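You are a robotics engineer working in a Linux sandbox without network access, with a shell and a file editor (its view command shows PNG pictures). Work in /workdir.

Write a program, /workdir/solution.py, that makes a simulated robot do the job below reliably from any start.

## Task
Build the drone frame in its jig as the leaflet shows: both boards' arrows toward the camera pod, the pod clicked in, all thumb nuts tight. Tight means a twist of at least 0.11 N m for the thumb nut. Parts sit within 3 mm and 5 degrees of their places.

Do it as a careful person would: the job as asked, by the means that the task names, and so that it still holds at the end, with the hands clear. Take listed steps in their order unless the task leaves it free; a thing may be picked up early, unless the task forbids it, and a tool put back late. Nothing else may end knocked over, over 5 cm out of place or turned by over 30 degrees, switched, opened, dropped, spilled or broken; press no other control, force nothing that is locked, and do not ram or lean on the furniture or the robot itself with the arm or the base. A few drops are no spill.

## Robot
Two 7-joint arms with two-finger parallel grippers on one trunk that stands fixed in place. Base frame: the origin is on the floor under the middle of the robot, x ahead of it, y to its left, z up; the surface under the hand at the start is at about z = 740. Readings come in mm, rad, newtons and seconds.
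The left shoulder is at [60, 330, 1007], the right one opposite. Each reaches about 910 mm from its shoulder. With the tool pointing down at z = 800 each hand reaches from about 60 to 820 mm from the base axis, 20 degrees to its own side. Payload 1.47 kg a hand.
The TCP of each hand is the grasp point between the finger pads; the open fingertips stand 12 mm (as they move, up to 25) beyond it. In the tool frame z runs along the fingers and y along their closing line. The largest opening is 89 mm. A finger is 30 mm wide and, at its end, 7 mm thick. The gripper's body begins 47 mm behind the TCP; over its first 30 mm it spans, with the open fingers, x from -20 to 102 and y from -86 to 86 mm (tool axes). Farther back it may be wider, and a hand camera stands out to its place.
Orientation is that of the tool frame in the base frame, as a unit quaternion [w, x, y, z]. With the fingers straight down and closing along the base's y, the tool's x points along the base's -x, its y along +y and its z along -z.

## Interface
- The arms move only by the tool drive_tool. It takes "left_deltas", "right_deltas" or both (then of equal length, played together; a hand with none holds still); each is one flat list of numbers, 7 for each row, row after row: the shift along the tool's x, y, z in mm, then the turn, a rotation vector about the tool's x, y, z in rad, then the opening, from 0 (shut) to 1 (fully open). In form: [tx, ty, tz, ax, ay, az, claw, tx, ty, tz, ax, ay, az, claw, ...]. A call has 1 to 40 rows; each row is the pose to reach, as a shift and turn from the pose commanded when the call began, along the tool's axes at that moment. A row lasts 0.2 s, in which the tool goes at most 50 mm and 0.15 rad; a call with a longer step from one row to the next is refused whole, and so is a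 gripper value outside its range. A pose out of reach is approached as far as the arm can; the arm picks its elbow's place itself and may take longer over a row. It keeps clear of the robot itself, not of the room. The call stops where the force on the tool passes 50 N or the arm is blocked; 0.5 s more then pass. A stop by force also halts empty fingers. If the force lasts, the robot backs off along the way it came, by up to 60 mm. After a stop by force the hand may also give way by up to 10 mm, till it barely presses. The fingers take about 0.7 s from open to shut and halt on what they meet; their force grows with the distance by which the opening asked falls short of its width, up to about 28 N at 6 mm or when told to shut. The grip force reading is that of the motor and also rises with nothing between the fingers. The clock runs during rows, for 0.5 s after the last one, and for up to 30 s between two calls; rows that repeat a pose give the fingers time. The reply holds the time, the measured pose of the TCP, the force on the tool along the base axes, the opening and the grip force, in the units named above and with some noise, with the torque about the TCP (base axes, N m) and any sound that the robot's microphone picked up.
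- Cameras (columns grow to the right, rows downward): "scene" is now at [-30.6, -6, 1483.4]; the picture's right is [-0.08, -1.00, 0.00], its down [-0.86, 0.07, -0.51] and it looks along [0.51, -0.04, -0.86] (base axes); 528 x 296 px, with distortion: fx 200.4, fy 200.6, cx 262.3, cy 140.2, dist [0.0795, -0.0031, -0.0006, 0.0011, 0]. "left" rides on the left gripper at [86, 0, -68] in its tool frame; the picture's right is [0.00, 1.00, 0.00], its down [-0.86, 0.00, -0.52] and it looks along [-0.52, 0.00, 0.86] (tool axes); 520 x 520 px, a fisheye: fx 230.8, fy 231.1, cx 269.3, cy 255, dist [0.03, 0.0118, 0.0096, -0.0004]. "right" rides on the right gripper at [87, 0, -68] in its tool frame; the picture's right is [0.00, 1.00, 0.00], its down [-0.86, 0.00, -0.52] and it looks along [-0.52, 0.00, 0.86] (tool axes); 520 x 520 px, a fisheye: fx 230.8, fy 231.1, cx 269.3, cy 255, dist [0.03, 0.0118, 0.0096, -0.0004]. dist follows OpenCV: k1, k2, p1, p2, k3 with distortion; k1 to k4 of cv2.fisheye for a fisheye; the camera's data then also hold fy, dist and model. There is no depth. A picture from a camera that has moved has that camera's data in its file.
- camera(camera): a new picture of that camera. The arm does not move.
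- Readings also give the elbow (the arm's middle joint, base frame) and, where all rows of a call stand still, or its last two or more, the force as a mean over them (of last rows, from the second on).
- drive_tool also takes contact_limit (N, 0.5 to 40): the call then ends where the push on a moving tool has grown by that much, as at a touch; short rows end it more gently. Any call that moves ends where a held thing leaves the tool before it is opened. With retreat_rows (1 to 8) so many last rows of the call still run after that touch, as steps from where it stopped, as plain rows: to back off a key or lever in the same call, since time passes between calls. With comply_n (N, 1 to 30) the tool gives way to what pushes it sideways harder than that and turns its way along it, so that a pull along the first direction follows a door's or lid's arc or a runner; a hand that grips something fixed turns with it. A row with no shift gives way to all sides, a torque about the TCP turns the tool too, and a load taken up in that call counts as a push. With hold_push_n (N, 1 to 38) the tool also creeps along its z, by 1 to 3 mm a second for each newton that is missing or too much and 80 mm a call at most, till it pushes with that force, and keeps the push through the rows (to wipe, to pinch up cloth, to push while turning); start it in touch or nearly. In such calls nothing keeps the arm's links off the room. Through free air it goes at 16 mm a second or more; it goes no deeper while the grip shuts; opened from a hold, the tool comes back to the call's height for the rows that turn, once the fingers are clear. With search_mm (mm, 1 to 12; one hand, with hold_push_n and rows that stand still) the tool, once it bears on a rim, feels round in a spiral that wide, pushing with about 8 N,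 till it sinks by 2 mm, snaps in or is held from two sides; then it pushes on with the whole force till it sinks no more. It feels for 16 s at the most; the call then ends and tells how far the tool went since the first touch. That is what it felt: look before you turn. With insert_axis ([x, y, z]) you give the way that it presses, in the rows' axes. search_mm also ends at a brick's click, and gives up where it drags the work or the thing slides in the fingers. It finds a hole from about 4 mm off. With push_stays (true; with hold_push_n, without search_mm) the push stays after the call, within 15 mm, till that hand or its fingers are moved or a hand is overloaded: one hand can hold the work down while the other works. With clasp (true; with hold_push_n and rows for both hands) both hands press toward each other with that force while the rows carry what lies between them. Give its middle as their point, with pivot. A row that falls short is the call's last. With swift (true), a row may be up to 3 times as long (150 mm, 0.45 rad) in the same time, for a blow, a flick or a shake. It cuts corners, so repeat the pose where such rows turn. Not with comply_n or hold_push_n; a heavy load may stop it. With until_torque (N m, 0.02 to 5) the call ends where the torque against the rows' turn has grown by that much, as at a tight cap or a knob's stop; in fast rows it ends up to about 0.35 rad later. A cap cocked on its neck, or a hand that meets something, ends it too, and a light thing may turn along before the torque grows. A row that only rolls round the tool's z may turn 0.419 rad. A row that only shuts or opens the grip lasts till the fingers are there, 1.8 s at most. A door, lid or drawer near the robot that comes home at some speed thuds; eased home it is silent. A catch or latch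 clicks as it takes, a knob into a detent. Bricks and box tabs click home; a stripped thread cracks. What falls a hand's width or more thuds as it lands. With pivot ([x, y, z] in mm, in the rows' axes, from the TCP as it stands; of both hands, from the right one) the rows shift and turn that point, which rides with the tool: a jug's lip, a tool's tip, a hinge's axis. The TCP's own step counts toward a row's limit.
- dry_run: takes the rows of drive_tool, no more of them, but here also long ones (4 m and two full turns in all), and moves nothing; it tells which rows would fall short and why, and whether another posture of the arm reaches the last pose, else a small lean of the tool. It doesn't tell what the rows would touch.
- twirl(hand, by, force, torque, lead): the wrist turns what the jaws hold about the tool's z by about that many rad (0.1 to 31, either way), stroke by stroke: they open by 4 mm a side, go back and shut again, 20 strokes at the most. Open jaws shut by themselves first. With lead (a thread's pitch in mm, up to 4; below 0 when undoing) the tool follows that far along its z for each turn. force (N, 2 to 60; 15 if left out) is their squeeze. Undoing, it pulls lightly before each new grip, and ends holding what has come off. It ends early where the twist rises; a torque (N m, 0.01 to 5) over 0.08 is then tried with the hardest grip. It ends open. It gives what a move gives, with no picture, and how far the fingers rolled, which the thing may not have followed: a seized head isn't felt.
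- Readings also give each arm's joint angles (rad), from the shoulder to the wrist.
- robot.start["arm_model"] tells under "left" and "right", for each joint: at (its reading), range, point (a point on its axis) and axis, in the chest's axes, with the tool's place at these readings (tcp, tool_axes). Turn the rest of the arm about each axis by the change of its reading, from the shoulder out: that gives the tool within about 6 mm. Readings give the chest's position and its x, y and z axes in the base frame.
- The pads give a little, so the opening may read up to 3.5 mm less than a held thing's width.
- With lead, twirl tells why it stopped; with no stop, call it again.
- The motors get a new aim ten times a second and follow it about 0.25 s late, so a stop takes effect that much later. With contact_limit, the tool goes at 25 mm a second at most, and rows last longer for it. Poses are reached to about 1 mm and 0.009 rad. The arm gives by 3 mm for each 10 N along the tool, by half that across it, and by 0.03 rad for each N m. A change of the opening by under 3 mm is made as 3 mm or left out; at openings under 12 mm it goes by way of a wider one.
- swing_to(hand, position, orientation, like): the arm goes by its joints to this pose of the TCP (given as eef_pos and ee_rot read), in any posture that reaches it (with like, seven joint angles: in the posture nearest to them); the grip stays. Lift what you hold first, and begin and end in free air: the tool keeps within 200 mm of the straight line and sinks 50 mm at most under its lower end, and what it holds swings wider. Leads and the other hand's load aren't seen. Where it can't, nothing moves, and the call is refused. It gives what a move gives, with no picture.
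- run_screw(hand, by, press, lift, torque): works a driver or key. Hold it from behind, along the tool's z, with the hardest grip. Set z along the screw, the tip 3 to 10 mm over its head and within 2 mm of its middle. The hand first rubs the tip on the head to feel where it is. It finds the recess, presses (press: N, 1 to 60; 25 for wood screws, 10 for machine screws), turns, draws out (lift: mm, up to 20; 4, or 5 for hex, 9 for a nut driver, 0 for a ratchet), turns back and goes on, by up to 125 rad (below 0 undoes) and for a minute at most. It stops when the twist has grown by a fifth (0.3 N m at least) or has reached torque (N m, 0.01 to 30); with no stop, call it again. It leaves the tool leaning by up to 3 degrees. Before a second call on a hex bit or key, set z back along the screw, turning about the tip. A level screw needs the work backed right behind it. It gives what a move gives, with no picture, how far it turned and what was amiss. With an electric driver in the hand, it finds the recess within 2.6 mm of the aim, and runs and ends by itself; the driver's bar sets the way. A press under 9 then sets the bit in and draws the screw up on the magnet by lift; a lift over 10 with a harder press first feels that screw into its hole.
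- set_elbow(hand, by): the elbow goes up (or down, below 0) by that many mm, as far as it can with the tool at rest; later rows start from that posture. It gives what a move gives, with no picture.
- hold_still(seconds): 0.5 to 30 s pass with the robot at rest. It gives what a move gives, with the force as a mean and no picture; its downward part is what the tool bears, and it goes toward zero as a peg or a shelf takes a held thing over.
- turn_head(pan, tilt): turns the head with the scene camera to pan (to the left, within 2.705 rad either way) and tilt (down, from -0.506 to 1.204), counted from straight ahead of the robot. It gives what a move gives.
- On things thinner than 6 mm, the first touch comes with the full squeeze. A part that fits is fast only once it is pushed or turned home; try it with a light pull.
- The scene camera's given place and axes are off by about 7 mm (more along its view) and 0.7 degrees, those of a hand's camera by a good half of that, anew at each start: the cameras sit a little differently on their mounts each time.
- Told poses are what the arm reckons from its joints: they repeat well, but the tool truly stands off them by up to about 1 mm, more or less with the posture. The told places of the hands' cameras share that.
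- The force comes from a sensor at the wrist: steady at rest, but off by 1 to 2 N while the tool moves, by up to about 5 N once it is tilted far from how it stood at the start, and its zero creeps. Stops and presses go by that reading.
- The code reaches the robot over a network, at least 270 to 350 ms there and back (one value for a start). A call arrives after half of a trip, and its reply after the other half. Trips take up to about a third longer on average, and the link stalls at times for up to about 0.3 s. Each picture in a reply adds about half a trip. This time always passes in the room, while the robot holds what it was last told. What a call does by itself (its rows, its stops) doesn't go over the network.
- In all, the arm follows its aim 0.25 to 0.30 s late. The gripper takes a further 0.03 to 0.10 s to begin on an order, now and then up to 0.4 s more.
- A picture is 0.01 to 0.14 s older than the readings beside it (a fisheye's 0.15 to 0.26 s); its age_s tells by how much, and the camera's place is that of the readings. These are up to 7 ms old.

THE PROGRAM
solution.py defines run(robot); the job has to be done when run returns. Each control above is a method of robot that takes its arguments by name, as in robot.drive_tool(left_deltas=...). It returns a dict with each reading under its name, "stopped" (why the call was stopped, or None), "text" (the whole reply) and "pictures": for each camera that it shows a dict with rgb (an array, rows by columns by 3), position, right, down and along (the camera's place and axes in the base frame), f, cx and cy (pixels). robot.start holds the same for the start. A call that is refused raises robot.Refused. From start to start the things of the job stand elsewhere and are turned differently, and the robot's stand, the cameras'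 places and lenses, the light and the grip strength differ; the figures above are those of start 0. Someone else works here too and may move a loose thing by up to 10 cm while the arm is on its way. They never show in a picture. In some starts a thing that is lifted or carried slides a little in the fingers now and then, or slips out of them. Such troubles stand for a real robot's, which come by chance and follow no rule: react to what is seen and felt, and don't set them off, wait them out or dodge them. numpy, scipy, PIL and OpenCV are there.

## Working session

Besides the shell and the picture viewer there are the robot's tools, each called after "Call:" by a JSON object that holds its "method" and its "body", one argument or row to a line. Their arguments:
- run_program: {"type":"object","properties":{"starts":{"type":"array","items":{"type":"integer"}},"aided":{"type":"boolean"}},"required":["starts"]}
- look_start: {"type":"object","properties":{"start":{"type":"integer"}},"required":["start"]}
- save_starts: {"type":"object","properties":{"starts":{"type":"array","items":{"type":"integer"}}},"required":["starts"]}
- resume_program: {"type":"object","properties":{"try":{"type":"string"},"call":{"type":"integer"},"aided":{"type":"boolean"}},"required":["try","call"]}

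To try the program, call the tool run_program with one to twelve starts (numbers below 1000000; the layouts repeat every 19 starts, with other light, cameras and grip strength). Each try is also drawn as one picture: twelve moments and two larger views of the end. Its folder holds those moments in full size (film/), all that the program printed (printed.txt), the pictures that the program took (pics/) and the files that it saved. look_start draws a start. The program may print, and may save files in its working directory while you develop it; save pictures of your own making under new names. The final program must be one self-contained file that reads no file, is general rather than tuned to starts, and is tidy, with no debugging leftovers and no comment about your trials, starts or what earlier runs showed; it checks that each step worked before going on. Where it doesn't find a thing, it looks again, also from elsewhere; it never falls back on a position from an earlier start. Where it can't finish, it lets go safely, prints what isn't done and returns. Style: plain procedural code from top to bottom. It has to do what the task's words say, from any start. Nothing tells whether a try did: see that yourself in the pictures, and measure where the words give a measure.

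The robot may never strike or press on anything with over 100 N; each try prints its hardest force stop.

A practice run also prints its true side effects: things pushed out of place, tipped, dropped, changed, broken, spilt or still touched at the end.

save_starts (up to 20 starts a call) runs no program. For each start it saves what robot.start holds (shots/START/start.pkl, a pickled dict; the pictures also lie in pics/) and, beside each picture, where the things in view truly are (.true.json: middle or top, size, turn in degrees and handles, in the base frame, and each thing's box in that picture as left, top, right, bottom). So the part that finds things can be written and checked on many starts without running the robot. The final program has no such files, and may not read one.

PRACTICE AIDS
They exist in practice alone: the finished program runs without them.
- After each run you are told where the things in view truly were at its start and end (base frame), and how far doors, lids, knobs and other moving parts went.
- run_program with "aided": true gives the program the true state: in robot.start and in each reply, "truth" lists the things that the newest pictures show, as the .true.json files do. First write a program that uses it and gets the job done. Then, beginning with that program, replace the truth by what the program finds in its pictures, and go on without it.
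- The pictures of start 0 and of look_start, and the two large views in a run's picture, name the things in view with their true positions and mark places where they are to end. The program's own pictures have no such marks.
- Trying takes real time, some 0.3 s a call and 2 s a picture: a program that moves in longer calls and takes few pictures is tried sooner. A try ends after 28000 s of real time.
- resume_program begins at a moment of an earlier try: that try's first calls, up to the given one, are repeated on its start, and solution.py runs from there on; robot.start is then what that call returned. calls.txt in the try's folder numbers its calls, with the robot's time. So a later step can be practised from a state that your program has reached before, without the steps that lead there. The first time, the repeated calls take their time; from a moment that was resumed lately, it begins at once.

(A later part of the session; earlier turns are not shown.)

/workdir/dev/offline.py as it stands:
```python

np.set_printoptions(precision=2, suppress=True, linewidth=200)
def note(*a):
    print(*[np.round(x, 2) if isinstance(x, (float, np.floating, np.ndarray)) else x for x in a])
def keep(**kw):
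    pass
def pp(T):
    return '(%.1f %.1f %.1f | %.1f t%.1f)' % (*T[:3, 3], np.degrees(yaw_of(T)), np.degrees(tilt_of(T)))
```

View /workdir/runs/032_start55/film.png

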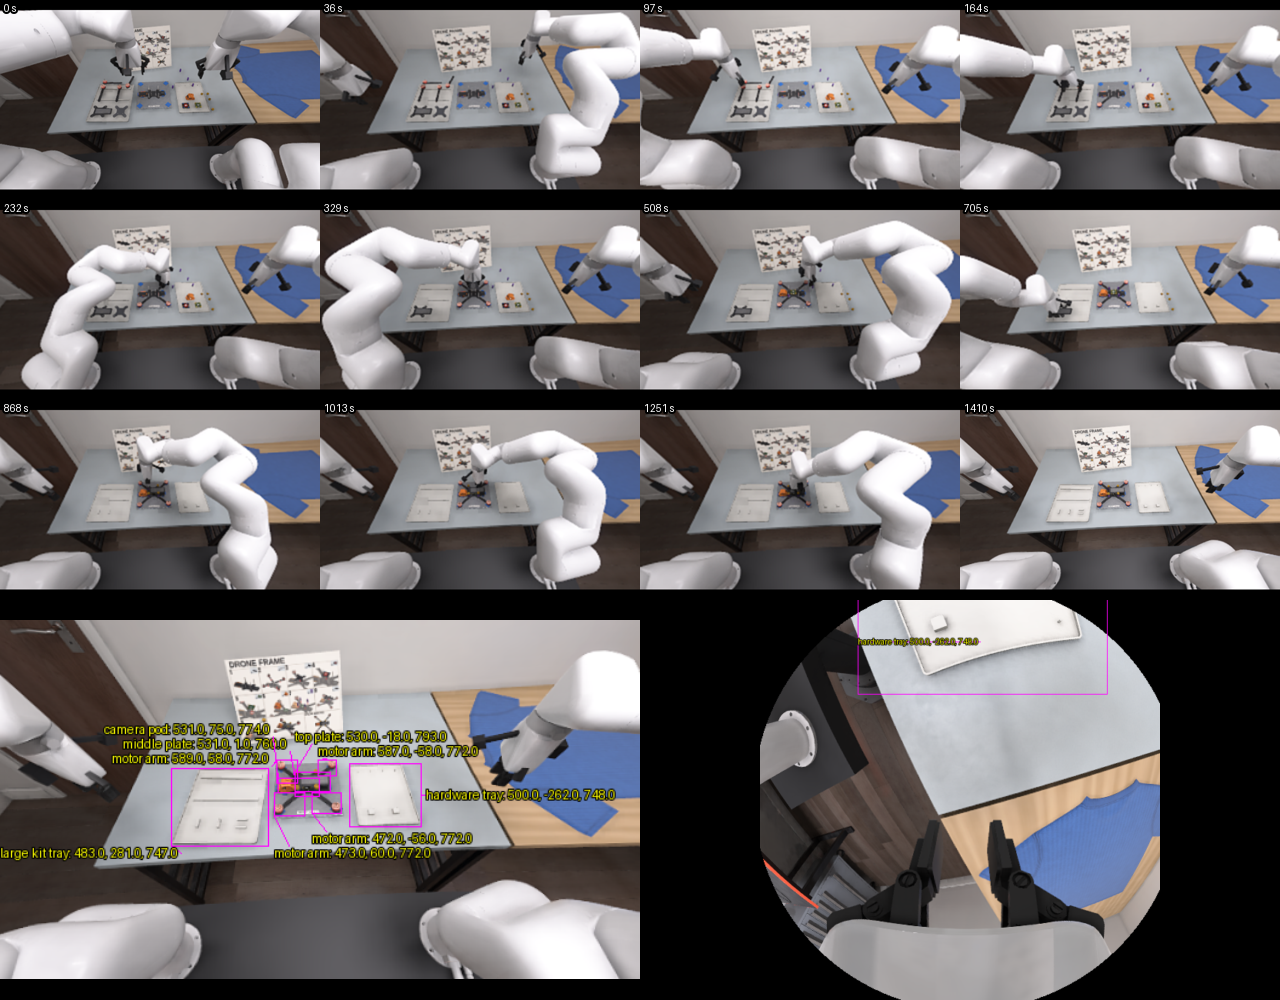

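```bash
cd /workdir; ls; ls dev; cat dev/mkexp.sh; wc -l dev/s[0-9]_*.py; grep -n "# dev" dev/s[0-9]_*.py
```

```text
dev
pics
runs
shots
solution.py
start0
tmp
tools_montage.py
tools_truth.py
bak1
bak2
base0.py
body.py
cal0.py
cal_left0.npy
cal_right0.npy
data.py
e1.py
e2.py
ed.py
exp.py
exp_base.py
exp_common.py
exp_drop.py
exp_drop_run.py
exp_flip0.py
exp_flip1.py
exp_right.py
exp_swing.py
geo.py
lg.py
lgp.py
lib.py
log.py
m0.py
mkexp.sh
mkstate.py
nt.sh
offline.py
old_lib.py
old_s4_motion.py
pr.sh
s1_head.py
s2_shapes.py
s3_vision.py
s4_motion.py
s5_jig.py
s6_parts.py
s7_plan.py
s8_work.py
s9_run.py
sol_022.py
sol_027pre.py
sol_032.py
state52.py
t1.py
t10.py
t11.py
t12.py
t13.py
t14.py
t15.py
t16.py
t17.py
t18.py
t19.py
t2.py
t20.py
t21.py
t22.py
t23.py
t24.py
t25.py
t26.py
t27.py
t28.py
t29.py
t3.py
t30.py
t31.py
t32.py
t33.py
t34.py
t35.py
t36.py
t37.py
t38.py
t39.py
t4.py
t40.py
t41.py
t42.py
t43.py
t44.py
t45.py
t46.py
t47.py
t48.py
t49.py
t5.py
t50.py
t51.py
t52.py
t53.py
t54.py
t55.py
t56.py
t57.py
t6.py
t7.py
t8.py
t9.py
view.py
viz.py
cd /workdir; cat dev/s[0-9]_*.py > dev/body.py; cat dev/body.py dev/exp.py dev/log.py > solution.py; cat dev/body.py dev/offline.py > dev/lib.py
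   89 dev/s1_head.py
  229 dev/s2_shapes.py
  231 dev/s3_vision.py
  240 dev/s4_motion.py
  107 dev/s5_jig.py
  245 dev/s6_parts.py
  200 dev/s7_plan.py
  313 dev/s8_work.py
  183 dev/s9_run.py
 1837 total
dev/s4_motion.py:187:        note('swing refused', hand, np.array(STATE['reading'][hand + '_joint angles']), joints, pp(target))  # dev
dev/s4_motion.py:221:        note('not arrived', hand, pp(target), pp(tool_pose(hand)), np.array(STATE['reading'][hand + '_joint angles']))  # dev
dev/s5_jig.py:86:    note('calibrate', hand, values[:3], values[3:6] * 1e3, pp(jig), share, count)  # dev
dev/s6_parts.py:204:    note('  collar', np.array(errors))  # dev
dev/s6_parts.py:245:    note('survey', hand, {k[:8]: [pp(p) for p in v] for k, v in STATE['loose'].items() if v})  # dev
dev/s8_work.py:52:        if not any(pose is part for pose in near): note('changed', kind, pp(part), '->', [pp(p) for p in near or STATE["loose"][kind]])  # dev
dev/s8_work.py:67:    note('take', kind, hand, pp(plan['part']), 'x', grip['x'], 'yaw', round(grip['yaw'] / DEG), 'lean', round(grip['lean'] / DEG), 'cost', plan['cost'], 'rest' * (plan['seat'] is None))  # dev
dev/s8_work.py:70:        note('  no hover')  # dev
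dev/s8_work.py:75:    note('  seen', pp(pose), share, count, agreement(views[:1], SHAPES[kind], pose)[0])  # dev
dev/s8_work.py:76:    keep(what='seen', kind=kind, pose=pose, plan={k: v for k, v in plan.items() if k != 'view'})  # dev
dev/s8_work.py:95:        note('  touched, tips', tip_height(tool, pose, grip), force_on(hand), 'feel', feel)  # dev
dev/s8_work.py:101:    note('  shut', width_of(hand), force_on(hand), 'tips', tip_height(tool_pose(hand), pose, grip))  # dev
dev/s8_work.py:132:    note('  in hand', untwist(inverse(tips) @ pose @ inverse(plan['taken']) @ frame((0, 0, 20))) * [1, 1, 1, 57.3, 57.3, 57.3], share, 'g', STATE['reading'][plan['hand'] + '_grip_force'])  # dev
dev/s8_work.py:148:    note('  frame', untwist(inverse(STATE['jig']) @ STATE['frame'])[[0, 1, 5]] * [1, 1, 57.3], agreement(views, SHAPES[plate], STATE['frame'] @ seat))  # dev
dev/s8_work.py:174:    note('  redirected', 'rest' * (plan['seat'] is None), pp(goal_of(plan)))  # dev
dev/s8_work.py:199:    keep(what='put', plan={k: v for k, v in plan.items() if k != 'view'}, frame=STATE['frame'], jig=STATE['jig'])  # dev
dev/s8_work.py:208:        note('  pod search', tool_pose(hand)[:3, 3] - goal[:3, 3], force_on(hand), STATE['heard'], STATE['reading']['stopped'])  # dev
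dev/s8_work.py:212:        note('  pod', force, tool_pose(hand)[:3, 3] - goal[:3, 3], force_on(hand), STATE['heard'])  # dev
dev/s8_work.py:226:    note('  down', tool_pose(hand)[:3, 3] - goal[:3, 3], force_on(hand), 'T' * bool(STATE['reading']['stopped']))  # dev
dev/s8_work.py:230:        note('  search', tool_pose(hand)[:3, 3] - goal[:3, 3], force_on(hand), STATE['reading']['stopped'])  # dev
dev/s8_work.py:271:        note('  seated', untwist(inverse(target) @ fits[np.argmax(shares)]) * [1, 1, 1, 57.3, 57.3, 57.3], max(shares))  # dev
dev/s8_work.py:307:    note('  UNSEATED' if delivered else '  LOST' if STATE['held'] else '  NOT TAKEN', pp(tool_pose(hand)), STATE['reading']['stopped'])  # dev
dev/s9_run.py:32:        note('nut', number, hand, nut[:3, 3] - (STATE['frame'] @ seat)[:3, 3], agreement([view], SHAPES['thumb nut'], nut))  # dev
dev/s9_run.py:65:        if not free: note('  resisted', STATE['turned'][number], torque_on(hand), force_on(hand), STATE['reading']['stopped'])  # dev
dev/s9_run.py:79:            if 'nut_truth' in globals(): note('   ', twists[-1], width_of(hand), tool_pose(hand)[2, 3] - 24.9, force_on(hand), nut_truth(hand)[0])  # dev
dev/s9_run.py:81:                note('  tight', np.round(np.array(twists) * 100).astype(int), 'zero', zero, STATE['heard'])  # dev
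dev/s9_run.py:84:    note('  not tight', np.round(np.array(twists) * 100).astype(int), 'zero', zero)  # dev
dev/s9_run.py:102:    note('arm', round(yaw_of(seat) / DEG), hand, round(grip['yaw'] / DEG), round(grip['lean'] / DEG), cost, carry(inverse(pivot) @ pose, (113.43, 0, 0))[1], agreement([view], SHAPES['motor arm'], pose))  # dev
dev/s9_run.py:115:            note('  shut', width_of(hand), force_on(hand))  # dev
dev/s9_run.py:158:    keep(what='built', state={k: v for k, v in STATE.items() if k not in ('robot', 'reading', 'held')})  # dev
dev/s9_run.py:182:    keep(what='end', state={k: v for k, v in STATE.items() if k not in ('robot', 'reading', 'held')})  # dev
```

```bash
cd /workdir; cat dev/s1_head.py dev/s2_shapes.py
```

```text
"""Builds the drone frame in its jig, in the order of the leaflet.

Lengths are mm, angles rad, poses 4 x 4 matrices in the base frame. A part's own frame has its
origin on its underside, z up; the jig's has its origin in the middle of the bottom plate's top
face, with x toward the pod.
"""
import cv2
import numpy as np
from scipy import ndimage
from scipy.spatial.transform import Rotation

HANDS = ("left", "right")
SIDE = {"left": 1.0, "right": -1.0}
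DEG = np.pi / 180

STATE = {}


# ---------------------------------------------------------------- poses

def frame(place=(0, 0, 0), yaw=0.0):
    pose = np.eye(4)
    pose[:2, :2] = [[np.cos(yaw), -np.sin(yaw)], [np.sin(yaw), np.cos(yaw)]]
    pose[:3, 3] = place
    return pose


def twist(step):
    """The pose made by a shift and a rotation vector, given as six numbers."""
    pose = frame(step[:3])
    pose[:3, :3] = Rotation.from_rotvec(np.array(step[3:6], float)).as_matrix()
    return pose


def untwist(pose):
    return np.r_[pose[:3, 3], Rotation.from_matrix(pose[:3, :3]).as_rotvec()]


def inverse(pose):
    back = np.eye(4)
    back[:3, :3] = pose[:3, :3].T
    back[:3, 3] = -pose[:3, :3].T @ pose[:3, 3]
    return back


def carry(pose, points):
    return np.asarray(points, float) @ pose[:3, :3].T + pose[:3, 3]


def shifted(pose, shift):
    return frame(shift) @ pose


def yaw_of(pose):
    return np.arctan2(pose[1, 0], pose[0, 0])


def tilt_of(pose):
    return np.arccos(min(1.0, abs(pose[2, 2])))


def on_side(pose):
    return pose[2, 2] < np.cos(50 * DEG)


def rolled(angle):
    return twist([0, 0, 0, angle, 0, 0])


def wrap(angle):
    return (angle + np.pi) % (2 * np.pi) - np.pi


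def unit(vectors):
    vectors = np.asarray(vectors, float)
    return vectors / (np.linalg.norm(vectors, axis=-1, keepdims=True) + 1e-12)


def apart(a, b):
    """The level distance between two places."""
    return np.hypot(a[0] - b[0], a[1] - b[1])


FLIP = np.diag([-1.0, 1.0, -1.0, 1.0])


def tool_at(place, yaw, pitch=0.0):
    """The tool pointing down with its camera looking toward yaw; pitch leans the fingers that way."""
    return frame(place, yaw) @ twist([0, 0, 0, 0, -pitch, 0]) @ FLIP


# ---------------------------------------------------------------- shapes of the kit

# What an edge is told by: either of two weightings of red, green and blue that give more inside than outside.
LIGHT, DARK, YELLOW = (0.33, 0.33, 0.33), (-0.33, -0.33, -0.33), (0.5, 0.5, -1.0)
TONES = {
    "any": [LIGHT, DARK], "dark": [DARK] * 2, "light": [LIGHT] * 2, "yellow": [YELLOW] * 2, "gold": [YELLOW, LIGHT],
    "blue": [(-1.0, 0.0, 1.0)] * 2, "orange": [(1.0, -0.3, -0.7)] * 2, "purple": [(0.4, -1.0, 0.6)] * 2,
    "red": [(1.0, -0.6, -0.4)] * 2,
}
OUTER, INNER = 47.0, 21.57      # how far the long and the short bolts stand from the middle
DIAGONALS = np.pi / 4 + np.arange(4) * np.pi / 2


def polar(radius, angle):
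    return np.stack([radius * np.cos(angle), radius * np.sin(angle)], -1)


def circle(radius, centre=(0, 0), count=32):
    return polar(radius, np.arange(count) * 2 * np.pi / count) + centre


def box(x0, x1, y0, y1):
    return np.array([[x0, y0], [x1, y0], [x1, y1], [x0, y1]], float)


def mirrored(half):
    """The closed outline whose half at y > 0 is given from front to rear."""
    half = np.array(half, float)
    return np.vstack([half, half[::-1] * [1, -1]])


def at_height(points, z):
    return np.c_[points, np.full(len(points), float(z))]


def turned(points, angle):
    return carry(frame(yaw=angle), at_height(points, 0))[:, :2]


def rim(outline, z, tone, depth=0.0, step=2.0, margin=0.0):
    """Points along a level outline (anticlockwise) that tops a wall of this depth."""
    ends = np.roll(outline, -1, 0)
    lengths = np.linalg.norm(ends - outline, axis=1)
    total = np.r_[0, np.cumsum(lengths)]
    count = max(10, int(total[-1] / step))
    along = (np.arange(count) + 0.5) * total[-1] / count
    side = np.searchsorted(total, along) - 1
    keep = (along - total[side] >= margin) & (total[side + 1] - along >= margin)
    along, side = along[keep], side[keep]
    way = unit(ends - outline)[side]
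    points = outline[side] + way * (along - total[side])[:, None]
    return {"point": at_height(points, z), "way": at_height(way, 0), "depth": depth, "tone": tone}


def drum(radius, z0, z1, centre=(0, 0)):
    return np.vstack([at_height(circle(radius, centre), z) for z in (z0, z1)])


def brick(x0, x1, y0, y1, z0, z1):
    return np.vstack([at_height(box(x0, x1, y0, y1), z) for z in (z0, z1)])


def lobe(angle, start, end):
    """The outline of the ear of a plate round a long bolt, between two points on its flanks."""
    arc = polar(9.0, np.linspace(-np.pi / 2, np.pi / 2, 13)) + [OUTER, 0]
    return turned(np.vstack([[start, -9], arc, [end, 9]]), angle)


def corner(x, y, radius, start):
    return polar(radius, start + np.linspace(0, np.pi / 2, 5)) + [x, y]


def jig_shape():
    pads = [rim(turned(box(120, 150, -15, 15), a), 0, "blue", step=3, margin=2) for a in DIAGONALS]
    return {"rims": pads, "solids": []}


def bottom_shape():
    half = np.vstack([corner(103, 16, 5, 0), lobe(DIAGONALS[0], 38.7, 26.4), lobe(DIAGONALS[1], 26.4, 38.7),
                      corner(-75, 16, 5, np.pi / 2)])
    outline = rim(mirrored(half), 0, "any", depth=3.0)
    free = (outline["point"][:, 0] > -53) & (outline["point"][:, 0] < 57)
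    outline.update(point=outline["point"][free], way=outline["way"][free])
    clips = [brick(47.1, 50.2, -8, 8, 1.7, 3.1), brick(103.6, 106.7, -8.8, 8.8, 1.8, 4.5),
             brick(58.1, 91.9, 18.15, 21.2, 2.6, 5.5), brick(58.1, 91.9, -21.2, -18.15, 2.6, 5.5)]
    bolts = [drum(size, 0, top, polar(radius, a)) for a in DIAGONALS for size, top, radius in ((2, 50.3, OUTER), (1.5, 30.5, INNER))]
    return {"rims": [outline], "solids": [(clip, "orange") for clip in clips] + [(bolt, "light") for bolt in bolts]}


def arm_shape():
    """The origin lies at the inner hole, x runs out to the motor."""
    outline = rim(mirrored([(104, 6.4), (50, 6.6), (35, 7.5), (-4, 7.5), (-10.8, 0.01)]), 6, "any", depth=6.0, step=1.5)
    free = outline["point"][:, 0] < 98
    outline.update(point=outline["point"][free], way=outline["way"][free])
    holes = [rim(circle(1.75), 6, "any", step=1), rim(circle(2.25, (OUTER - INNER, 0)), 6, "any", step=1)]
    return {"rims": [outline] + holes, "solids": [(drum(14.3, 13, 22.5, (113.43, 0)), "red")]}


def middle_shape():
    outline = np.vstack([lobe(a, 26.4, 26.4) for a in DIAGONALS])
    holes = [rim(circle(size, polar(radius, a)), 3, "any", step=1) for a in DIAGONALS for size, radius in ((2.25, OUTER), (1.75, INNER))]
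    return {"rims": [rim(outline, 3, "any", depth=3.0)] + holes, "solids": []}


def top_shape():
    half = np.vstack([lobe(DIAGONALS[0], 33.4, 26.4), lobe(DIAGONALS[1], 26.4, 38.7), corner(-74, 15, 6, np.pi / 2)])
    holes = [rim(circle(2.25, polar(OUTER, a)), 3, "any", step=1) for a in DIAGONALS]
    return {"rims": [rim(mirrored(half), 3, "any", depth=3.0)] + holes, "solids": []}


def board_shape(ring_tone, arrow, chip, chip_tone, z):
    rims = [rim(mirrored(arrow), z, "light", step=1.2, margin=0.8), rim(box(-chip, chip, -chip, chip), z, chip_tone, margin=1)]
    rims += [rim(circle(1.85, polar(INNER, a)), 8, "dark", step=0.9) for a in DIAGONALS]
    return {"rims": rims, "solids": [(drum(3.6, 5, 8, polar(INNER, a)), ring_tone) for a in DIAGONALS]}


def pod_shape():
    half = np.array([(-28.2, 18.3, 4.9), (-26.9, 17.9, 12.9), (20.9, 17.2, 1.3), (26.6, 14, 2.7), (27.4, 8.8, -2.5), (28.6, 10.6, 3.6),
                     (29.7, 7, 4.1), (-23.9, 16.9, 21.1), (-20.2, 16.4, 28.7), (5.8, 11.8, 41.8), (13.3, 15.6, 33.9),
                     (14.6, 11, 35.9), (8.9, 16.3, 35), (7.3, 10, 42.8), (-16.3, 10.1, 33.7)])
    return {"rims": [], "solids": [(np.vstack([half, half * [1, -1, 1]]), "orange")]}


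SHAPES = {
    "jig": jig_shape(),
    "bottom plate": bottom_shape(),
    "motor arm": arm_shape(),
    "middle plate": middle_shape(),
    "speed controller": board_shape("blue", [(9.4, 0.01), (0, 7.4), (0, 2.8), (-9, 2.8)], 11.5, "red", 7.5),
    "flight controller": board_shape("yellow", [(7, 0.01), (0, 5.7), (0, 2.1), (-6.8, 2.1)], 7.5, "dark", 6.5),
    "camera pod": pod_shape(),
    "spacer": {"rims": [rim(circle(2.3), 28, "dark", step=1)],
               "solids": [(drum(4.85, 0, 28), "purple"), (drum(5.25, 8, 20), "purple")]},
    "top plate": top_shape(),
    "thumb nut": {"rims": [rim(circle(2.0), 10.5, "dark", step=1)], "solids": [(drum(7.6, 1.5, 10.5), "gold")]},
    "nut's underside": {"rims": [rim(circle(2.0), 12, "dark", step=1)],
                        "solids": [(np.vstack([drum(7.6, 1.5, 10.5), drum(6.5, 10.5, 12)]), "gold")]},
}


# The parts in the order of the leaflet.
#   seats: their places on the frame; turns: their symmetry; entry: the height at which they meet bolts or clips;
#   floor: the fingertips' least height at the seat; middle, size: where they are in their own frame and how far they
#   extend; tall: whether they stand in a hand's way; doubt: how far off a rough pose may be; slight: the roll and
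#   pitch in degrees that pass for level; sure: how well their edges must agree with the pictures
FLAT = dict(turns=1, entry=51, middle=(0, 0, 3), tall=False, doubt=(4, 4, 6, 0.03, 0.03, 0.08), slight=(3, 3), sure=0.62)
ROUND = dict(turns=24, entry=51, size=9, tall=True, doubt=(4, 4, 1.5, 0.02, 0.02, 0), slight=(5, 5), sure=0.58)
KIT = {
    "motor arm": dict(FLAT, seats=[frame((*polar(INNER, a), 0), a) for a in DIAGONALS], floor=-2.5, middle=(60, 0, 3),
                      size=50, tall=True, doubt=(5, 5, 6, 0.1, 0.1, 0.05), slight=(9, 2)),
    "middle plate": dict(FLAT, seats=[frame((0, 0, 6))], turns=4, floor=0, size=40, sure=0.66),
    "speed controller": dict(FLAT, seats=[frame((0, 0, 9))], entry=31.5, floor=9, size=22),
    "flight controller": dict(FLAT, seats=[frame((0, 0, 17))], entry=31.5, floor=17, size=20),
    "camera pod": dict(FLAT, seats=[frame((73.8, 0, 1.5))], entry=6, floor=6, middle=(0, 0, 18), size=25, tall=True,
                       doubt=(8, 8, 4, 0.05, 0.05, 0.3)),
    "spacer": dict(ROUND, seats=[frame((*polar(OUTER, a), 9)) for a in DIAGONALS], floor=25, middle=(0, 0, 14)),
    "top plate": dict(FLAT, seats=[frame((0, 0, 37))], floor=26, size=50, sure=0.76),
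    "thumb nut": dict(ROUND, seats=[frame((*polar(OUTER, a), 43.6)) for a in DIAGONALS], floor=43, middle=(0, 0, 6)),
}


def grips(places, yaws, tips, widths, steepest=32, firm=True):
    """Ways to take a part: at these places along its x, the first the best, from these sides and with several leans.

    tips is the fingertips' height over its underside, wanted and at most; widths are that of the part, and the openings
    to take it and to let it go. Only a firm grip will do for putting it on the frame.
    """
    return [{"x": x, "yaw": yaw * DEG, "lean": lean * DEG, "tips": tips, "widths": widths, "firm": firm,
             "cost": (lean / 11) ** 2 + abs(x - places[0]) / 8, "stance": "foot", "base": frame(), "settle": frame()}
            for x in places for yaw in yaws for lean in (0, -6, 6, -11, 11, -16, 16, -21, 21, -26, -32) if abs(lean) <= steepest]


def end_for_end(kind):
    """Turns a round part over about its middle."""
    return frame(KIT[kind]["middle"]) @ FLIP @ inverse(frame(KIT[kind]["middle"]))


def righting_grips(kind, centre, radius, leans, slant, tips, widths, sides=(0, 180)):
    """Ways to take a part that lies on its side by the drum round centre, and to set it down at a slant from which it rights itself.

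    base is the frame on the part, z up, that the grip refers to; settle leads from the part as it is held to how it will stand.
    """
    found = []
    if KIT[kind]["turns"] > 1:
        cases = [(end, 0.0, 0) for end in (frame(), end_for_end(kind))]
    else:
        cases = [(frame(), side * DEG, further) for side in sides for further in (0, 18, 36, -22)]
    for end, side, further in cases:
        base = end @ frame(centre, side) @ rolled(-(90 + further) * DEG) @ frame((0, 0, -radius))
        foot = frame((centre[0], 0, 0), side) @ frame((0, -radius, 0))
        settle = end @ foot @ rolled(-(slant + further) * DEG) @ inverse(foot)
        found += [dict(grip, stance="side", base=base, settle=settle, cost=abs(grip["lean"] / DEG - leans[0]) / 5 + abs(further) / 6)
                  for grip in grips((0,), (90,), tips, widths, firm=False) if round(grip["lean"] / DEG) in leans]
    return found


def shifting_grips(kind, radius, widths):
    """Ways to take a round part by its ends and lay it down again, for when it lies too close to something to be righted."""
    base = frame(KIT[kind]["middle"]) @ rolled(-np.pi / 2) @ frame((0, 0, -radius))
    return [dict(grip, stance="side", base=base, settle=base, cost=grip["cost"] + 20)
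            for grip in grips((0, -11, 11), (0, 180), (0.3, 3), widths, steepest=0, firm=False)]


def toppling_grips(radius, widths):
    """Ways to take a nut that stands on its head, and to set it down so far over that it falls on its side."""
    settle = frame((radius, 0, 1.5)) @ twist([0, 0, 0, 0, -70 * DEG, 0]) @ frame((4.5, 0, 0))
    return [dict(grip, stance="head", settle=settle) for grip in grips((-10.5, 0), (0,), (2, 6.5), widths, steepest=6, firm=False)]


GRIPS = {
    "motor arm": (grips((72, 80, 60, 46), (0, 180), (0.3, 3), (13.6, 26, 22))
                  + grips((30, 14), (0, 180), (0.3, 3), (15.0, 27, 23), firm=False)
                  + grips((113.43,), range(0, 360, 30), (9, 15), (28.6, 44, 40), firm=False)
                  + righting_grips("motor arm", (113.43, 0, 25), 14.5, (16, 21, 11, 6, 0, -6), 25, (4, 11), (28.6, 44, 44))),
    "middle plate": grips((0,), (0,), (-4, 1.5), (56.1, 66, 64)),
    "speed controller": grips((0,), (0, 180), (-5, 2), (41.2, 54, 50)),
    "flight controller": grips((0,), (0, 90, 180, 270), (-5, 2), (37.8, 52, 48)),
    "camera pod": (grips((-3,), (0, 180), (12, 19), (32.9, 50, 46))
                   + righting_grips("camera pod", (0.7, 0, 15), 17.5, (11, 16, 6, 0), 25, (6, 13), (57.5, 72, 70))
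                   + righting_grips("camera pod", (0, 0, 15), 24, (6, 11, 0, -6), 30, (10, 16), (34.2, 50, 46), (90, 270))),
    "spacer": (grips((0, -8, 8), (0,), (12, 19), (10.8, 26, 20)) + shifting_grips("spacer", 5.25, (28.0, 40, 38))
               + righting_grips("spacer", (0, 0, 17), 5.25, (16, 21), 9, (0.3, 3), (10.8, 22, 26))),
    "top plate": grips((0,), (0, 180), (-5, 1.5), (56.1, 66, 64)),
    "thumb nut": (grips((0, -10.5, 10.5), (0,), (1.5, 6.5), (15.5, 28, 24), steepest=16) + shifting_grips("thumb nut", 7.5, (10.5, 24, 22))
                  + righting_grips("thumb nut", (0, 0, 13.5), 7.5, (6, 0, 11), 28, (1.5, 4.5), (15.5, 26, 28))
                  + toppling_grips(7.5, (15.5, 28, 28))),
}
```

```bash
cd /workdir; cat dev/s3_vision.py dev/s4_motion.py
```

```text
# ---------------------------------------------------------------- pictures

MOUNT = np.eye(4)               # a hand's camera in its tool frame, as it is told
MOUNT[:3, :3] = [[0, -0.8563, -0.5165], [1, 0, 0], [0, -0.5165, 0.8563]]
MOUNT[:3, :3] = Rotation.from_matrix(MOUNT[:3, :3]).as_matrix()
MOUNT[:3, 3] = [86.55, 0, -68.0]


def tip_depth(width):
    """How far the fingertips stand beyond the TCP at this opening."""
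    return np.interp(width, [0, 14, 27, 40, 54, 70, 89], [24.4, 24.9, 24.9, 24.0, 22.0, 18.3, 12.0])


def make_view(picture, hand, place, width):
    """A picture with its colours balanced on the white body of the gripper, and its camera."""
    rgb = np.asarray(picture["rgb"], np.float32)
    rows, columns = rgb.shape[:2]
    white = np.median(rgb[int(0.88 * rows):int(0.95 * rows), int(0.4 * columns):int(0.6 * columns)], (0, 1)) + 1
    rgb = rgb * (white.mean() / white)
    level = np.percentile(rgb[int(0.15 * rows):int(0.6 * rows):4, int(0.2 * columns):int(0.8 * columns):4], 70)
    tool = frame(place)
    axes = Rotation.from_matrix(np.array([picture["right"], picture["down"], picture["along"]]).T).as_matrix()
    tool[:3, :3] = axes @ MOUNT[:3, :3].T
    return {"rgb": (rgb * (180 / max(level, 20))).astype(np.float32), "hand": hand, "width": width,
            "tool": tool, "eye": tool @ STATE[hand]["mount"],
            "f": np.array([picture["f"], picture.get("fy", picture["f"])]),
            "centre": np.array([picture["cx"], picture["cy"]]), "dist": np.array(picture["dist"], float)}


def lens(view, seen):
    """Pixels of points given in the camera's own axes."""
    off_axis = np.hypot(seen[..., 0], seen[..., 1]) + 1e-9
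    angle = np.arctan2(off_axis, seen[..., 2])
    bent = angle * np.polyval(np.r_[view["dist"][::-1], 1], angle * angle)
    return seen[..., :2] * (bent / off_axis)[..., None] * view["f"] + view["centre"]


def project(view, points):
    return lens(view, carry(inverse(view["eye"]), points))


def rays(view, pixels):
    flat = (np.asarray(pixels, float) - view["centre"]) / view["f"]
    bent = np.linalg.norm(flat, axis=-1) + 1e-9
    angle = bent
    for _ in range(10):
        angle = bent / np.polyval(np.r_[view["dist"][::-1], 1], angle * angle)
    seen = np.concatenate([flat * (np.sin(angle) / bent)[..., None], np.cos(angle)[..., None]], -1)
    return seen @ view["eye"][:3, :3].T


def on_level(view, pixels, z):
    way, origin = rays(view, pixels), view["eye"][:3, 3]
    return origin + way * ((z - origin[2]) / np.minimum(way[..., 2], -1e-3))[..., None]


def sample(image, pixels, method=cv2.INTER_CUBIC):
    pixels = np.asarray(pixels, np.float32)
    return cv2.remap(image, pixels[..., 0], pixels[..., 1], method)


def gripper_boxes(width):
    tip, half = tip_depth(width), width / 2
    boxes = [((-25, -110, -200), (46, 110, -44))]
    for sign in (1, -1):
        for x, y0, y1, z0, z1 in ((16, -0.3, 8.5, -44, tip - 1), (16, 0, 13, -44, tip - 17), (20, 2, 42, -60, tip - 38)):
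            ys = sorted((sign * (half + y0), sign * (half + y1)))
            boxes.append(((-x, ys[0], z0), (x, ys[1], z1)))
    return np.array(boxes, float)


def in_sight(view, points, backdrop=False):
    """Which points are in the picture and not behind the gripper; with backdrop, nor in front of it."""
    to_tool = inverse(view["tool"])
    origin = carry(to_tool, view["eye"][:3, 3])
    way = carry(to_tool, points) - origin
    way = np.where(np.abs(way) < 1e-6, 1e-6, way)
    seen = np.linalg.norm(project(view, points) - np.array(view["rgb"].shape[1::-1]) / 2, axis=-1) < 0.485 * len(view["rgb"])
    for low, high in gripper_boxes(view["width"]):
        first, second = (low - origin) / way, (high - origin) / way
        enter, leave = np.minimum(first, second).max(-1), np.maximum(first, second).min(-1)
        seen &= ~((enter < leave) & (leave > 0) & ((enter < 1.01) | backdrop))
    return seen


def covered(view, parts):
    """The view with a map of how high these parts, given by kind and pose, stand at each of its pixels."""
    cover = np.zeros(view["rgb"].shape[:2], np.float32)
    pieces = [carry(pose, corners) for kind, pose in parts for corners, _ in SHAPES[kind]["solids"]]
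    pieces += [carry(pose, np.vstack([line["point"] for line in SHAPES[kind]["rims"]])) for kind, pose in parts if SHAPES[kind]["rims"]]
    for points in sorted(pieces, key=lambda points: points[:, 2].max()):
        cv2.fillConvexPoly(cover, cv2.convexHull(np.round(project(view, points)).astype(np.int32)), float(points[:, 2].max()))
    return dict(view, cover=cv2.dilate(cover, np.ones((7, 7))))


def top_view(view, centre, size, scale):
    """The picture laid out on a level square round centre: its colours, and the place of each pixel."""
    steps = (np.arange(int(size / scale)) - (int(size / scale) - 1) / 2) * scale
    places = np.stack(np.broadcast_arrays(centre[0] + steps[None], centre[1] + steps[:, None], centre[2]), -1)
    return sample(view["rgb"], project(view, places)), places


# ---------------------------------------------------------------- fitting a shape to edges

def inside(hull, points):
    """How far 2D points lie within a convex anticlockwise outline."""
    way = unit(np.roll(hull, -1, 0) - hull)
    offset = points[:, None] - hull
    return (way[:, 0] * offset[..., 1] - way[:, 1] * offset[..., 0]).min(1)


def shape_edges(shape, eye):
    """The edges of a shape as seen from eye, in its own frame: points, directions, outward normals, tones."""
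    pieces, hulls = [], []
    for line in shape["rims"]:
        point, out, above = line["point"], np.cross(line["way"], [0, 0, 1.0]), eye[2] - line["point"][0, 2]
        facing = np.sum(out * (eye - point), 1) > 0
        if line["depth"]:
            for drop, seen in ((0, facing != (above > 0)), (line["depth"], facing == (above > -line["depth"]))):
                pieces.append((point[seen] - [0, 0, drop], line["way"][seen], out[seen], line["tone"], None))
        elif above > 0.2 * np.linalg.norm(eye - point[0]):
            pieces.append((point, line["way"], out, line["tone"], None))
    for number, (corners, tone) in enumerate(shape["solids"]):
        middle = corners.mean(0)
        ahead = unit(middle - eye)
        across = unit(np.cross(ahead, [0.31, 0.57, 0.76]))
        axes = np.array([across, np.cross(ahead, across), ahead])
        seen = (corners - eye) @ axes.T
        flat = seen[:, :2] / seen[:, 2:] * np.linalg.norm(middle - eye)
        order = cv2.convexHull(flat.astype(np.float32), returnPoints=False)[:, 0]
        hulls.append((axes, np.linalg.norm(middle - eye), flat[order], middle))
        start, end = corners[order], corners[np.roll(order, -1)]
        total = np.r_[0, np.cumsum(np.linalg.norm(flat[np.roll(order, -1)] - flat[order], axis=1))]
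        along = np.arange(0.5, total[-1], 1.3)
        side = np.searchsorted(total, along) - 1
        way = (end - start)[side]
        point = start[side] + way * ((along - total[side]) / np.diff(total)[side])[:, None]
        out = unit(np.cross(way, point - eye))
        out *= np.sign(np.sum(out * (point - middle), 1))[:, None]
        seen = (point[:, 2] > corners[0, 2] + 2) | (eye[2] > 0) | (not any(line["depth"] for line in shape["rims"]))
        pieces.append((point[seen], unit(way)[seen], out[seen], tone, number))
    result = []
    for point, way, out, tone, own in pieces:
        keep = np.ones(len(point), bool)
        for number, (axes, distance, hull, middle) in enumerate(hulls):
            seen = (point - eye) @ axes.T
            if number != own and (own is not None or tone == "any"):
                keep &= inside(hull, seen[:, :2] / np.maximum(seen[:, 2:], 1) * distance) < -0.3
        result.append((point[keep], way[keep], out[keep], np.full(keep.sum(), tone, "U8")))
    return [np.concatenate(column) for column in zip(*result)]


def find_edges(view, shape, pose, reach):
    """For the visible edge points of a shape at pose: where the picture has that edge, within reach pixels."""
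    point, way, out, tone = shape_edges(shape, carry(inverse(pose), view["eye"][:3, 3]))
    keep = in_sight(view, carry(pose, point), tone == "any") & in_sight(view, carry(pose, point + 1.5 * out), tone == "any")
    if "cover" in view and len(point):
        keep &= carry(pose, point)[:, 2] > sample(view["cover"], project(view, carry(pose, point))[None], cv2.INTER_NEAREST)[0]
    point, way, out, tone = point[keep], way[keep], out[keep], tone[keep]
    pixel = project(view, carry(pose, point))
    tangent = unit(project(view, carry(pose, point + 0.1 * way)) - pixel)
    normal = tangent[:, ::-1] * [1, -1]
    normal *= np.sign(np.sum(normal * (project(view, carry(pose, point + 0.1 * out)) - pixel), 1))[:, None]
    if not len(point):
        return {"point": point, "pixel": pixel, "normal": normal, "found": np.zeros(0, bool), "tone": tone, "strength": np.zeros(0)}
    steps = np.arange(-reach - 2.5, reach + 2.6, 0.5)
    line = pixel[:, None] + steps[:, None] * normal[:, None]
    colours = sum(sample(view["rgb"], line + side * tangent[:, None]) for side in (-0.8, 0, 0.8)) / 3
    profiles = np.einsum("nsc,nkc->nsk", colours, np.array([TONES[t] for t in tone]))
    fall = np.max(-5 * ndimage.gaussian_filter1d(profiles, 1.4, axis=1, order=1, mode="nearest")[:, 4:-4], 2)
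    fall *= (tone != "orange")[:, None] | (profiles[:, 8:, 0] < 0.5 * profiles[:, :-8, 0])
    steps = steps[4:-4]
    peak = (fall[:, 1:-1] >= fall[:, :-2]) & (fall[:, 1:-1] > fall[:, 2:])
    merit = np.sqrt(np.maximum(fall[:, 1:-1], 0)) * peak / (1 + (steps[1:-1] / (1.2 * reach)) ** 2)
    rows, best = np.arange(len(point)), merit.argmax(1) + 1
    before, top, after = fall[rows, best - 1], fall[rows, best], fall[rows, best + 1]
    offset = steps[best] + np.clip(0.25 * (before - after) / np.minimum(before - 2 * top + after, -1e-6), -0.5, 0.5)
    return {"point": point, "pixel": pixel + offset[:, None] * normal, "normal": normal, "tone": tone,
            "found": (merit.max(1) > 0) & (top > 9), "strength": top}


def misfit(view, edges, pose):
    """How many pixels each edge point of a shape at pose lies off the edge found for it."""
    return np.sum((project(view, carry(pose, edges["point"])) - edges["pixel"]) * edges["normal"], 1)


def weighted_misfit(view, edges, pose):
    return misfit(view, edges, pose) * edges["found"] * np.clip(edges["strength"] / 30, 0.3, 1)


def robust_solve(residuals, start, spread, scale):
    """The numbers that make the residuals small, outliers aside, and stay near zero by their spread."""
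    values, spread = np.array(start, float), np.array(spread, float)
    free = np.flatnonzero(spread > 0)
    for _ in range(4):
        now = residuals(values)
        slopes = np.stack([(residuals(values + 1e-4 * np.eye(len(values))[i]) - now) / 1e-4 for i in free], 1)
        weight = 1 / (1 + (now / scale) ** 2) ** 2 / (scale + 0.3) ** 2
        normal = slopes.T @ (slopes * weight[:, None]) + np.diag(spread[free] ** -2)
        values[free] -= np.linalg.solve(normal, slopes.T @ (weight * now) + values[free] / spread[free] ** 2)
    return values


def agreement(views, shape, pose):
    """The share of the shape's visible edge points that lie on an edge in the pictures, and their number."""
    hits = []
    for view in views:
        edges = find_edges(view, shape, pose, 2.0)
        hits.append(edges["found"] & (np.abs(misfit(view, edges, pose)) < 0.9))
    hits = np.concatenate(hits)
    return hits.sum() / max(len(hits), 1), len(hits)


def fit(views, shape, guess, spread, reaches=(6, 4, 2.5, 1.5), axes=None):
    """The pose near guess at which the shape lies on the pictures' edges.

    spread is the doubt in the guess along and about the shape's own axes, or the given ones.
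    """
    axes = twist(untwist(guess if axes is None else axes))
    rest, step = inverse(axes) @ guess, np.zeros(6)
    for reach in reaches:
        edges = [find_edges(view, shape, axes @ twist(step) @ rest, reach) for view in views]

        def residuals(values):
            pose = axes @ twist(values) @ rest
            return np.concatenate([weighted_misfit(view, found, pose) for view, found in zip(views, edges)])

        step = robust_solve(residuals, step, spread, 0.5 * reach)
    return twist(untwist(axes @ twist(step) @ rest))


# ---------------------------------------------------------------- moving

OPEN = 88.7                     # the largest opening
TABLE = 740.0
TRAVEL = TABLE + 125            # the TCP's height on the way: what it holds clears all on the table
WRIST = 247.0                   # from the TCP back to the wrist
REACH = 709.0                   # from the shoulder to the wrist
UPRIGHT = 445.0                 # how far out the wrist is when the upper arm stands upright
WRIST_STOP = 16 * DEG           # kept free at both ends of the wrist's one turn


class GiveUp(Exception):
    """The job cannot be finished; the text says why."""


def begin(robot):
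    STATE.clear()
    STATE.update(robot=robot, reading=robot.start, heard="", mounted=[], loose={kind: [] for kind in KIT}, failed=[], held=None,
                 toppled=set(), collar=np.zeros((2, 3)))
    chest, axes = np.array(robot.start["chest position"]), np.array(robot.start["chest axes"])
    for hand in HANDS:
        STATE[hand] = {"aim": tool_pose(hand), "samples": 1, "opening": min(OPEN, width_of(hand)), "mount": MOUNT.copy(),
                       "shoulder": chest + np.array(robot.start["arm_model"][hand]["point"][0]) @ axes, "parked": False}


def call(name, **arguments):
    STATE["reading"] = getattr(STATE["robot"], name)(**arguments)
    STATE["heard"] += str(STATE["reading"].get("heard", ""))
    return STATE["reading"]


def tool_pose(hand):
    w, x, y, z = STATE["reading"][hand + "_ee_rot"]
    pose = frame(STATE["reading"][hand + "_eef_pos"])
    pose[:3, :3] = Rotation.from_quat([x, y, z, w]).as_matrix()
    return pose


def width_of(hand):
    return STATE["reading"][hand + "_gripper_width"]


def force_on(hand):
    return np.array(STATE["reading"][hand + "_contact_force"], float)


def wrist_of(tool):
    return tool[:3, 3] - WRIST * tool[:3, 2]


def bearing(hand, place):
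    way = place - STATE[hand]["shoulder"]
    return np.arctan2(way[1], way[0])


def heading_of(tool):
    return yaw_of(tool @ FLIP)


def turn_of(hand, tool):
    """How far the wrist is wound at this pose, from 0 at one of its stops to a full turn at the other."""
    return SIDE[hand] * (heading_of(tool) - bearing(hand, wrist_of(tool))) % (2 * np.pi)


def turn_now(hand):
    joint = STATE["reading"][hand + "_joint angles"][6] + np.pi
    return joint + wrap(turn_of(hand, STATE[hand]["aim"]) - joint)


def stretch(hand, tool):
    return np.linalg.norm(wrist_of(tool) - STATE[hand]["shoulder"])


def within_reach(hand, tool):
    return 230 < stretch(hand, tool) < REACH and WRIST_STOP < turn_of(hand, tool) < 2 * np.pi - WRIST_STOP


def raised(tool, height=TRAVEL):
    return shifted(tool, (0, 0, max(0.0, height - tool[2, 3])))


def wound(hand, place, turn, pitch=0.0):
    """The tool pointing down at place, with the wrist wound by turn."""
    return tool_at(place, bearing(hand, np.array(place, float)) + SIDE[hand] * turn, pitch)


def drive(hand, path, opening=None, **options):
    """Plays poses as the rows of one call, with one opening or one for each. True if they ran to the end."""
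    arm = STATE[hand]
    openings = np.broadcast_to(arm["opening"] if opening is None else opening, len(path))
    back, arm["opening"] = inverse(arm["aim"]), openings[-1]
    rows = [float(value) for pose, gap in zip(path, openings) for value in (*untwist(back @ pose), min(gap / OPEN, 1))]
    stopped = call("drive_tool", **{hand + "_deltas": rows}, **options)["stopped"]
    now = tool_pose(hand)
    if stopped and "line" in stopped:
        poses = [arm["aim"]] + path
        poses = [pose for start, end in zip(poses, poses[1:]) for pose in line(start, end, 0.25)]
        arm["aim"] = min(poses, key=lambda pose: np.linalg.norm(untwist(inverse(pose) @ now) * [1, 1, 1, 50, 50, 50]))
        arm["samples"] = 1
    elif stopped or "hold_push_n" in options:
        arm.update(aim=now, samples=1)
    else:
        arm["aim"] = path[-1]
    return not stopped


def line(start, end, step):
    """Poses from start to end, the short way round, at most step mm apart."""
    turn = untwist(inverse(start) @ end)[3:]
    count = int(max(1, np.ceil(np.linalg.norm(end[:3, 3] - start[:3, 3]) / step), np.ceil(np.linalg.norm(turn) / 0.14)))
    path = [start @ twist(np.r_[0, 0, 0, turn * i / count]) for i in range(1, count + 1)]
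    for i, pose in enumerate(path):
        pose[:3, 3] = start[:3, 3] + (end[:3, 3] - start[:3, 3]) * (i + 1) / count
    return path


def roll(start, angle, step=0.41, sink=0.0):
    """Poses that roll the tool round its z by angle, sinking along it by so much in all."""
    count = int(np.ceil(abs(angle) / step))
    return [start @ twist(np.array([0, 0, sink, 0, 0, angle]) * i / count) for i in range(1, count + 1)]


def go(hand, target, opening=None, step=45.0, rest=0, **options):
    return drive(hand, line(STATE[hand]["aim"], target, step) + [target] * rest, opening, **options)


def crossing(hand, start, end, turn):
    """Poses from start, where the wrist is wound by turn, to end, without passing the wrist's stops."""
    swing = wrap(bearing(hand, wrist_of(end)) - bearing(hand, wrist_of(start))) + SIDE[hand] * (turn_of(hand, end) - turn)
    count = int(max(1, np.ceil(np.linalg.norm(end[:3, 3] - start[:3, 3]) / 47)))
    spare = np.sign(swing) * max(0.0, abs(swing) - 0.13 * count)
    before, after = [], []
    if abs(spare) > 0.3 and tilt_of(start) < 0.02 and (start[0, 3] < end[0, 3] or tilt_of(end) >= 0.02):
        before = roll(start, -spare)
        start, swing = before[-1], swing - spare
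    elif abs(spare) > 0.3 and tilt_of(end) < 0.02:
        end, swing = end @ twist([0, 0, 0, 0, 0, spare]), swing - spare
        after = roll(end, -spare)
    swing += wrap(heading_of(end) - heading_of(start) - swing)
    leans = [untwist(frame(yaw=-heading_of(pose)) @ pose @ FLIP)[3:] for pose in (start, end)]
    count = int(max(count, np.ceil((abs(swing) + np.linalg.norm(leans[1] - leans[0])) / 0.145)))
    path = [frame(start[:3, 3] + (end[:3, 3] - start[:3, 3]) * part, heading_of(start) + swing * part)
            @ twist(np.r_[0, 0, 0, leans[0] + (leans[1] - leans[0]) * part]) @ FLIP for part in np.arange(1, count + 1) / count]
    return before + path + after


def route(hand, target):
    """Poses that lead to target: straight up to the travelling height, across, and straight down."""
    start = STATE[hand]["aim"]
    if apart(start[:3, 3], target[:3, 3]) < 12 and abs(turn_of(hand, target) - turn_now(hand)) < 0.15:
        return line(start, target, 30)
    top, over = raised(start), raised(target)
    rise = line(start, top, 30) if top[2, 3] > start[2, 3] + 1 else []
    fall = line(over, target, 30) if over[2, 3] > target[2, 3] + 1 else []
    return rise + crossing(hand, top if rise else start, over if fall else target, turn_now(hand)) + fall


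def arrived(hand):
    """Corrects the record of the commanded pose by the reading in free air. True if the two were close."""
    arm = STATE[hand]
    off = untwist(inverse(arm["aim"]) @ tool_pose(hand))
    close = np.linalg.norm(off[:3]) < 2.2 and np.linalg.norm(off[3:]) < 0.02
    arm["samples"] = arm["samples"] + 1 if close else 1
    arm["aim"] = arm["aim"] @ twist(off / arm["samples"])
    return close


def posture_pose(hand, joints):
    """The tool's pose at these joint angles."""
    start = STATE["robot"].start
    model, pose, tool = start["arm_model"][hand], frame(start["chest position"]), np.eye(4)
    pose[:3, :3] = np.transpose(start["chest axes"])
    for angle, at, point, axis in zip(joints, model["at"], model["point"], model["axis"]):
        pose = pose @ frame(point) @ twist(np.r_[0, 0, 0, np.multiply(axis, angle - at)]) @ inverse(frame(point))
    tool[:3] = np.column_stack([*model["tool_axes"], model["tcp"]])
    return pose @ tool


def swing(hand, target, joints):
    """Takes the arm by its joints to target, in the posture nearest to these angles. False if it finds no way."""
    x, y, z, w = Rotation.from_matrix(target[:3, :3]).as_quat()
    try:
        call("swing_to", hand=hand, position=target[:3, 3].tolist(), orientation=[w, x, y, z], like=joints.tolist())
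    except STATE["robot"].Refused:
        note('swing refused', hand, np.array(STATE['reading'][hand + '_joint angles']), joints, pp(target))  # dev
        return False
    STATE[hand].update(aim=tool_pose(hand), samples=1)
    return True


def straighten(hand, target):
    """Brings an arm whose elbow or wrist has drifted aside back upright, well above target, if need be in stages."""
    over = raised(target, TRAVEL + 50)
    out = max(-200.0, apart(wrist_of(over), STATE[hand]["shoulder"]) - UPRIGHT)
    upright = np.array([-SIDE[hand] * bearing(hand, wrist_of(over)), out / 300, 0, 2.2 - out / 260, 0, 0.95,
                        turn_of(hand, over) - np.pi])
    if STATE[hand]["aim"][2, 3] < TRAVEL + 45:
        go(hand, raised(STATE[hand]["aim"], TRAVEL + 50), step=30)
    if not swing(hand, over, upright):
        for joints in np.linspace(STATE["reading"][hand + "_joint angles"], upright, 4)[1:3]:
            swing(hand, raised(posture_pose(hand, joints), TRAVEL + 50), joints)
        swing(hand, over, upright)


def fly(hand, target, opening=None):
    """Takes the tool to target through free air. True if it got there and no stop came between."""
    STATE[hand]["parked"] = False
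    joints = STATE["reading"][hand + "_joint angles"]
    far = apart(STATE[hand]["aim"][:3, 3], target[:3, 3]) > 120
    drifted = far and (abs(joints[2]) > 0.6 or abs(joints[4]) > 0.45) or abs(joints[4]) > 1.4 or joints[5] < 0
    for attempt in range(4):
        if attempt == 2 or (attempt == 0 and drifted and not STATE["held"]):
            straighten(hand, target)
        path = route(hand, target) + [target] * 2
        if not all(drive(hand, path[i:i + 40], opening) for i in range(0, len(path), 40)):
            return False
        if arrived(hand):
            return True
        note('not arrived', hand, pp(target), pp(tool_pose(hand)), np.array(STATE['reading'][hand + '_joint angles']))  # dev
    return False


def park(hand):
    """Takes a hand out of the other one's way."""
    if not STATE[hand]["parked"]:
        place = STATE[hand]["shoulder"] + [330, SIDE[hand] * 170, -40]
        fly(hand, wound(hand, place, np.clip(turn_now(hand), 1.0, 5.2)))
        STATE[hand]["parked"] = True


def use(hand):
    park(HANDS[1 - HANDS.index(hand)])


def look(hand):
    call("hold_still", seconds=0.5)
    picture = STATE["robot"].camera(camera=hand)["pictures"][hand]
    return make_view(picture, hand, tool_pose(hand)[:3, 3], width_of(hand))
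```

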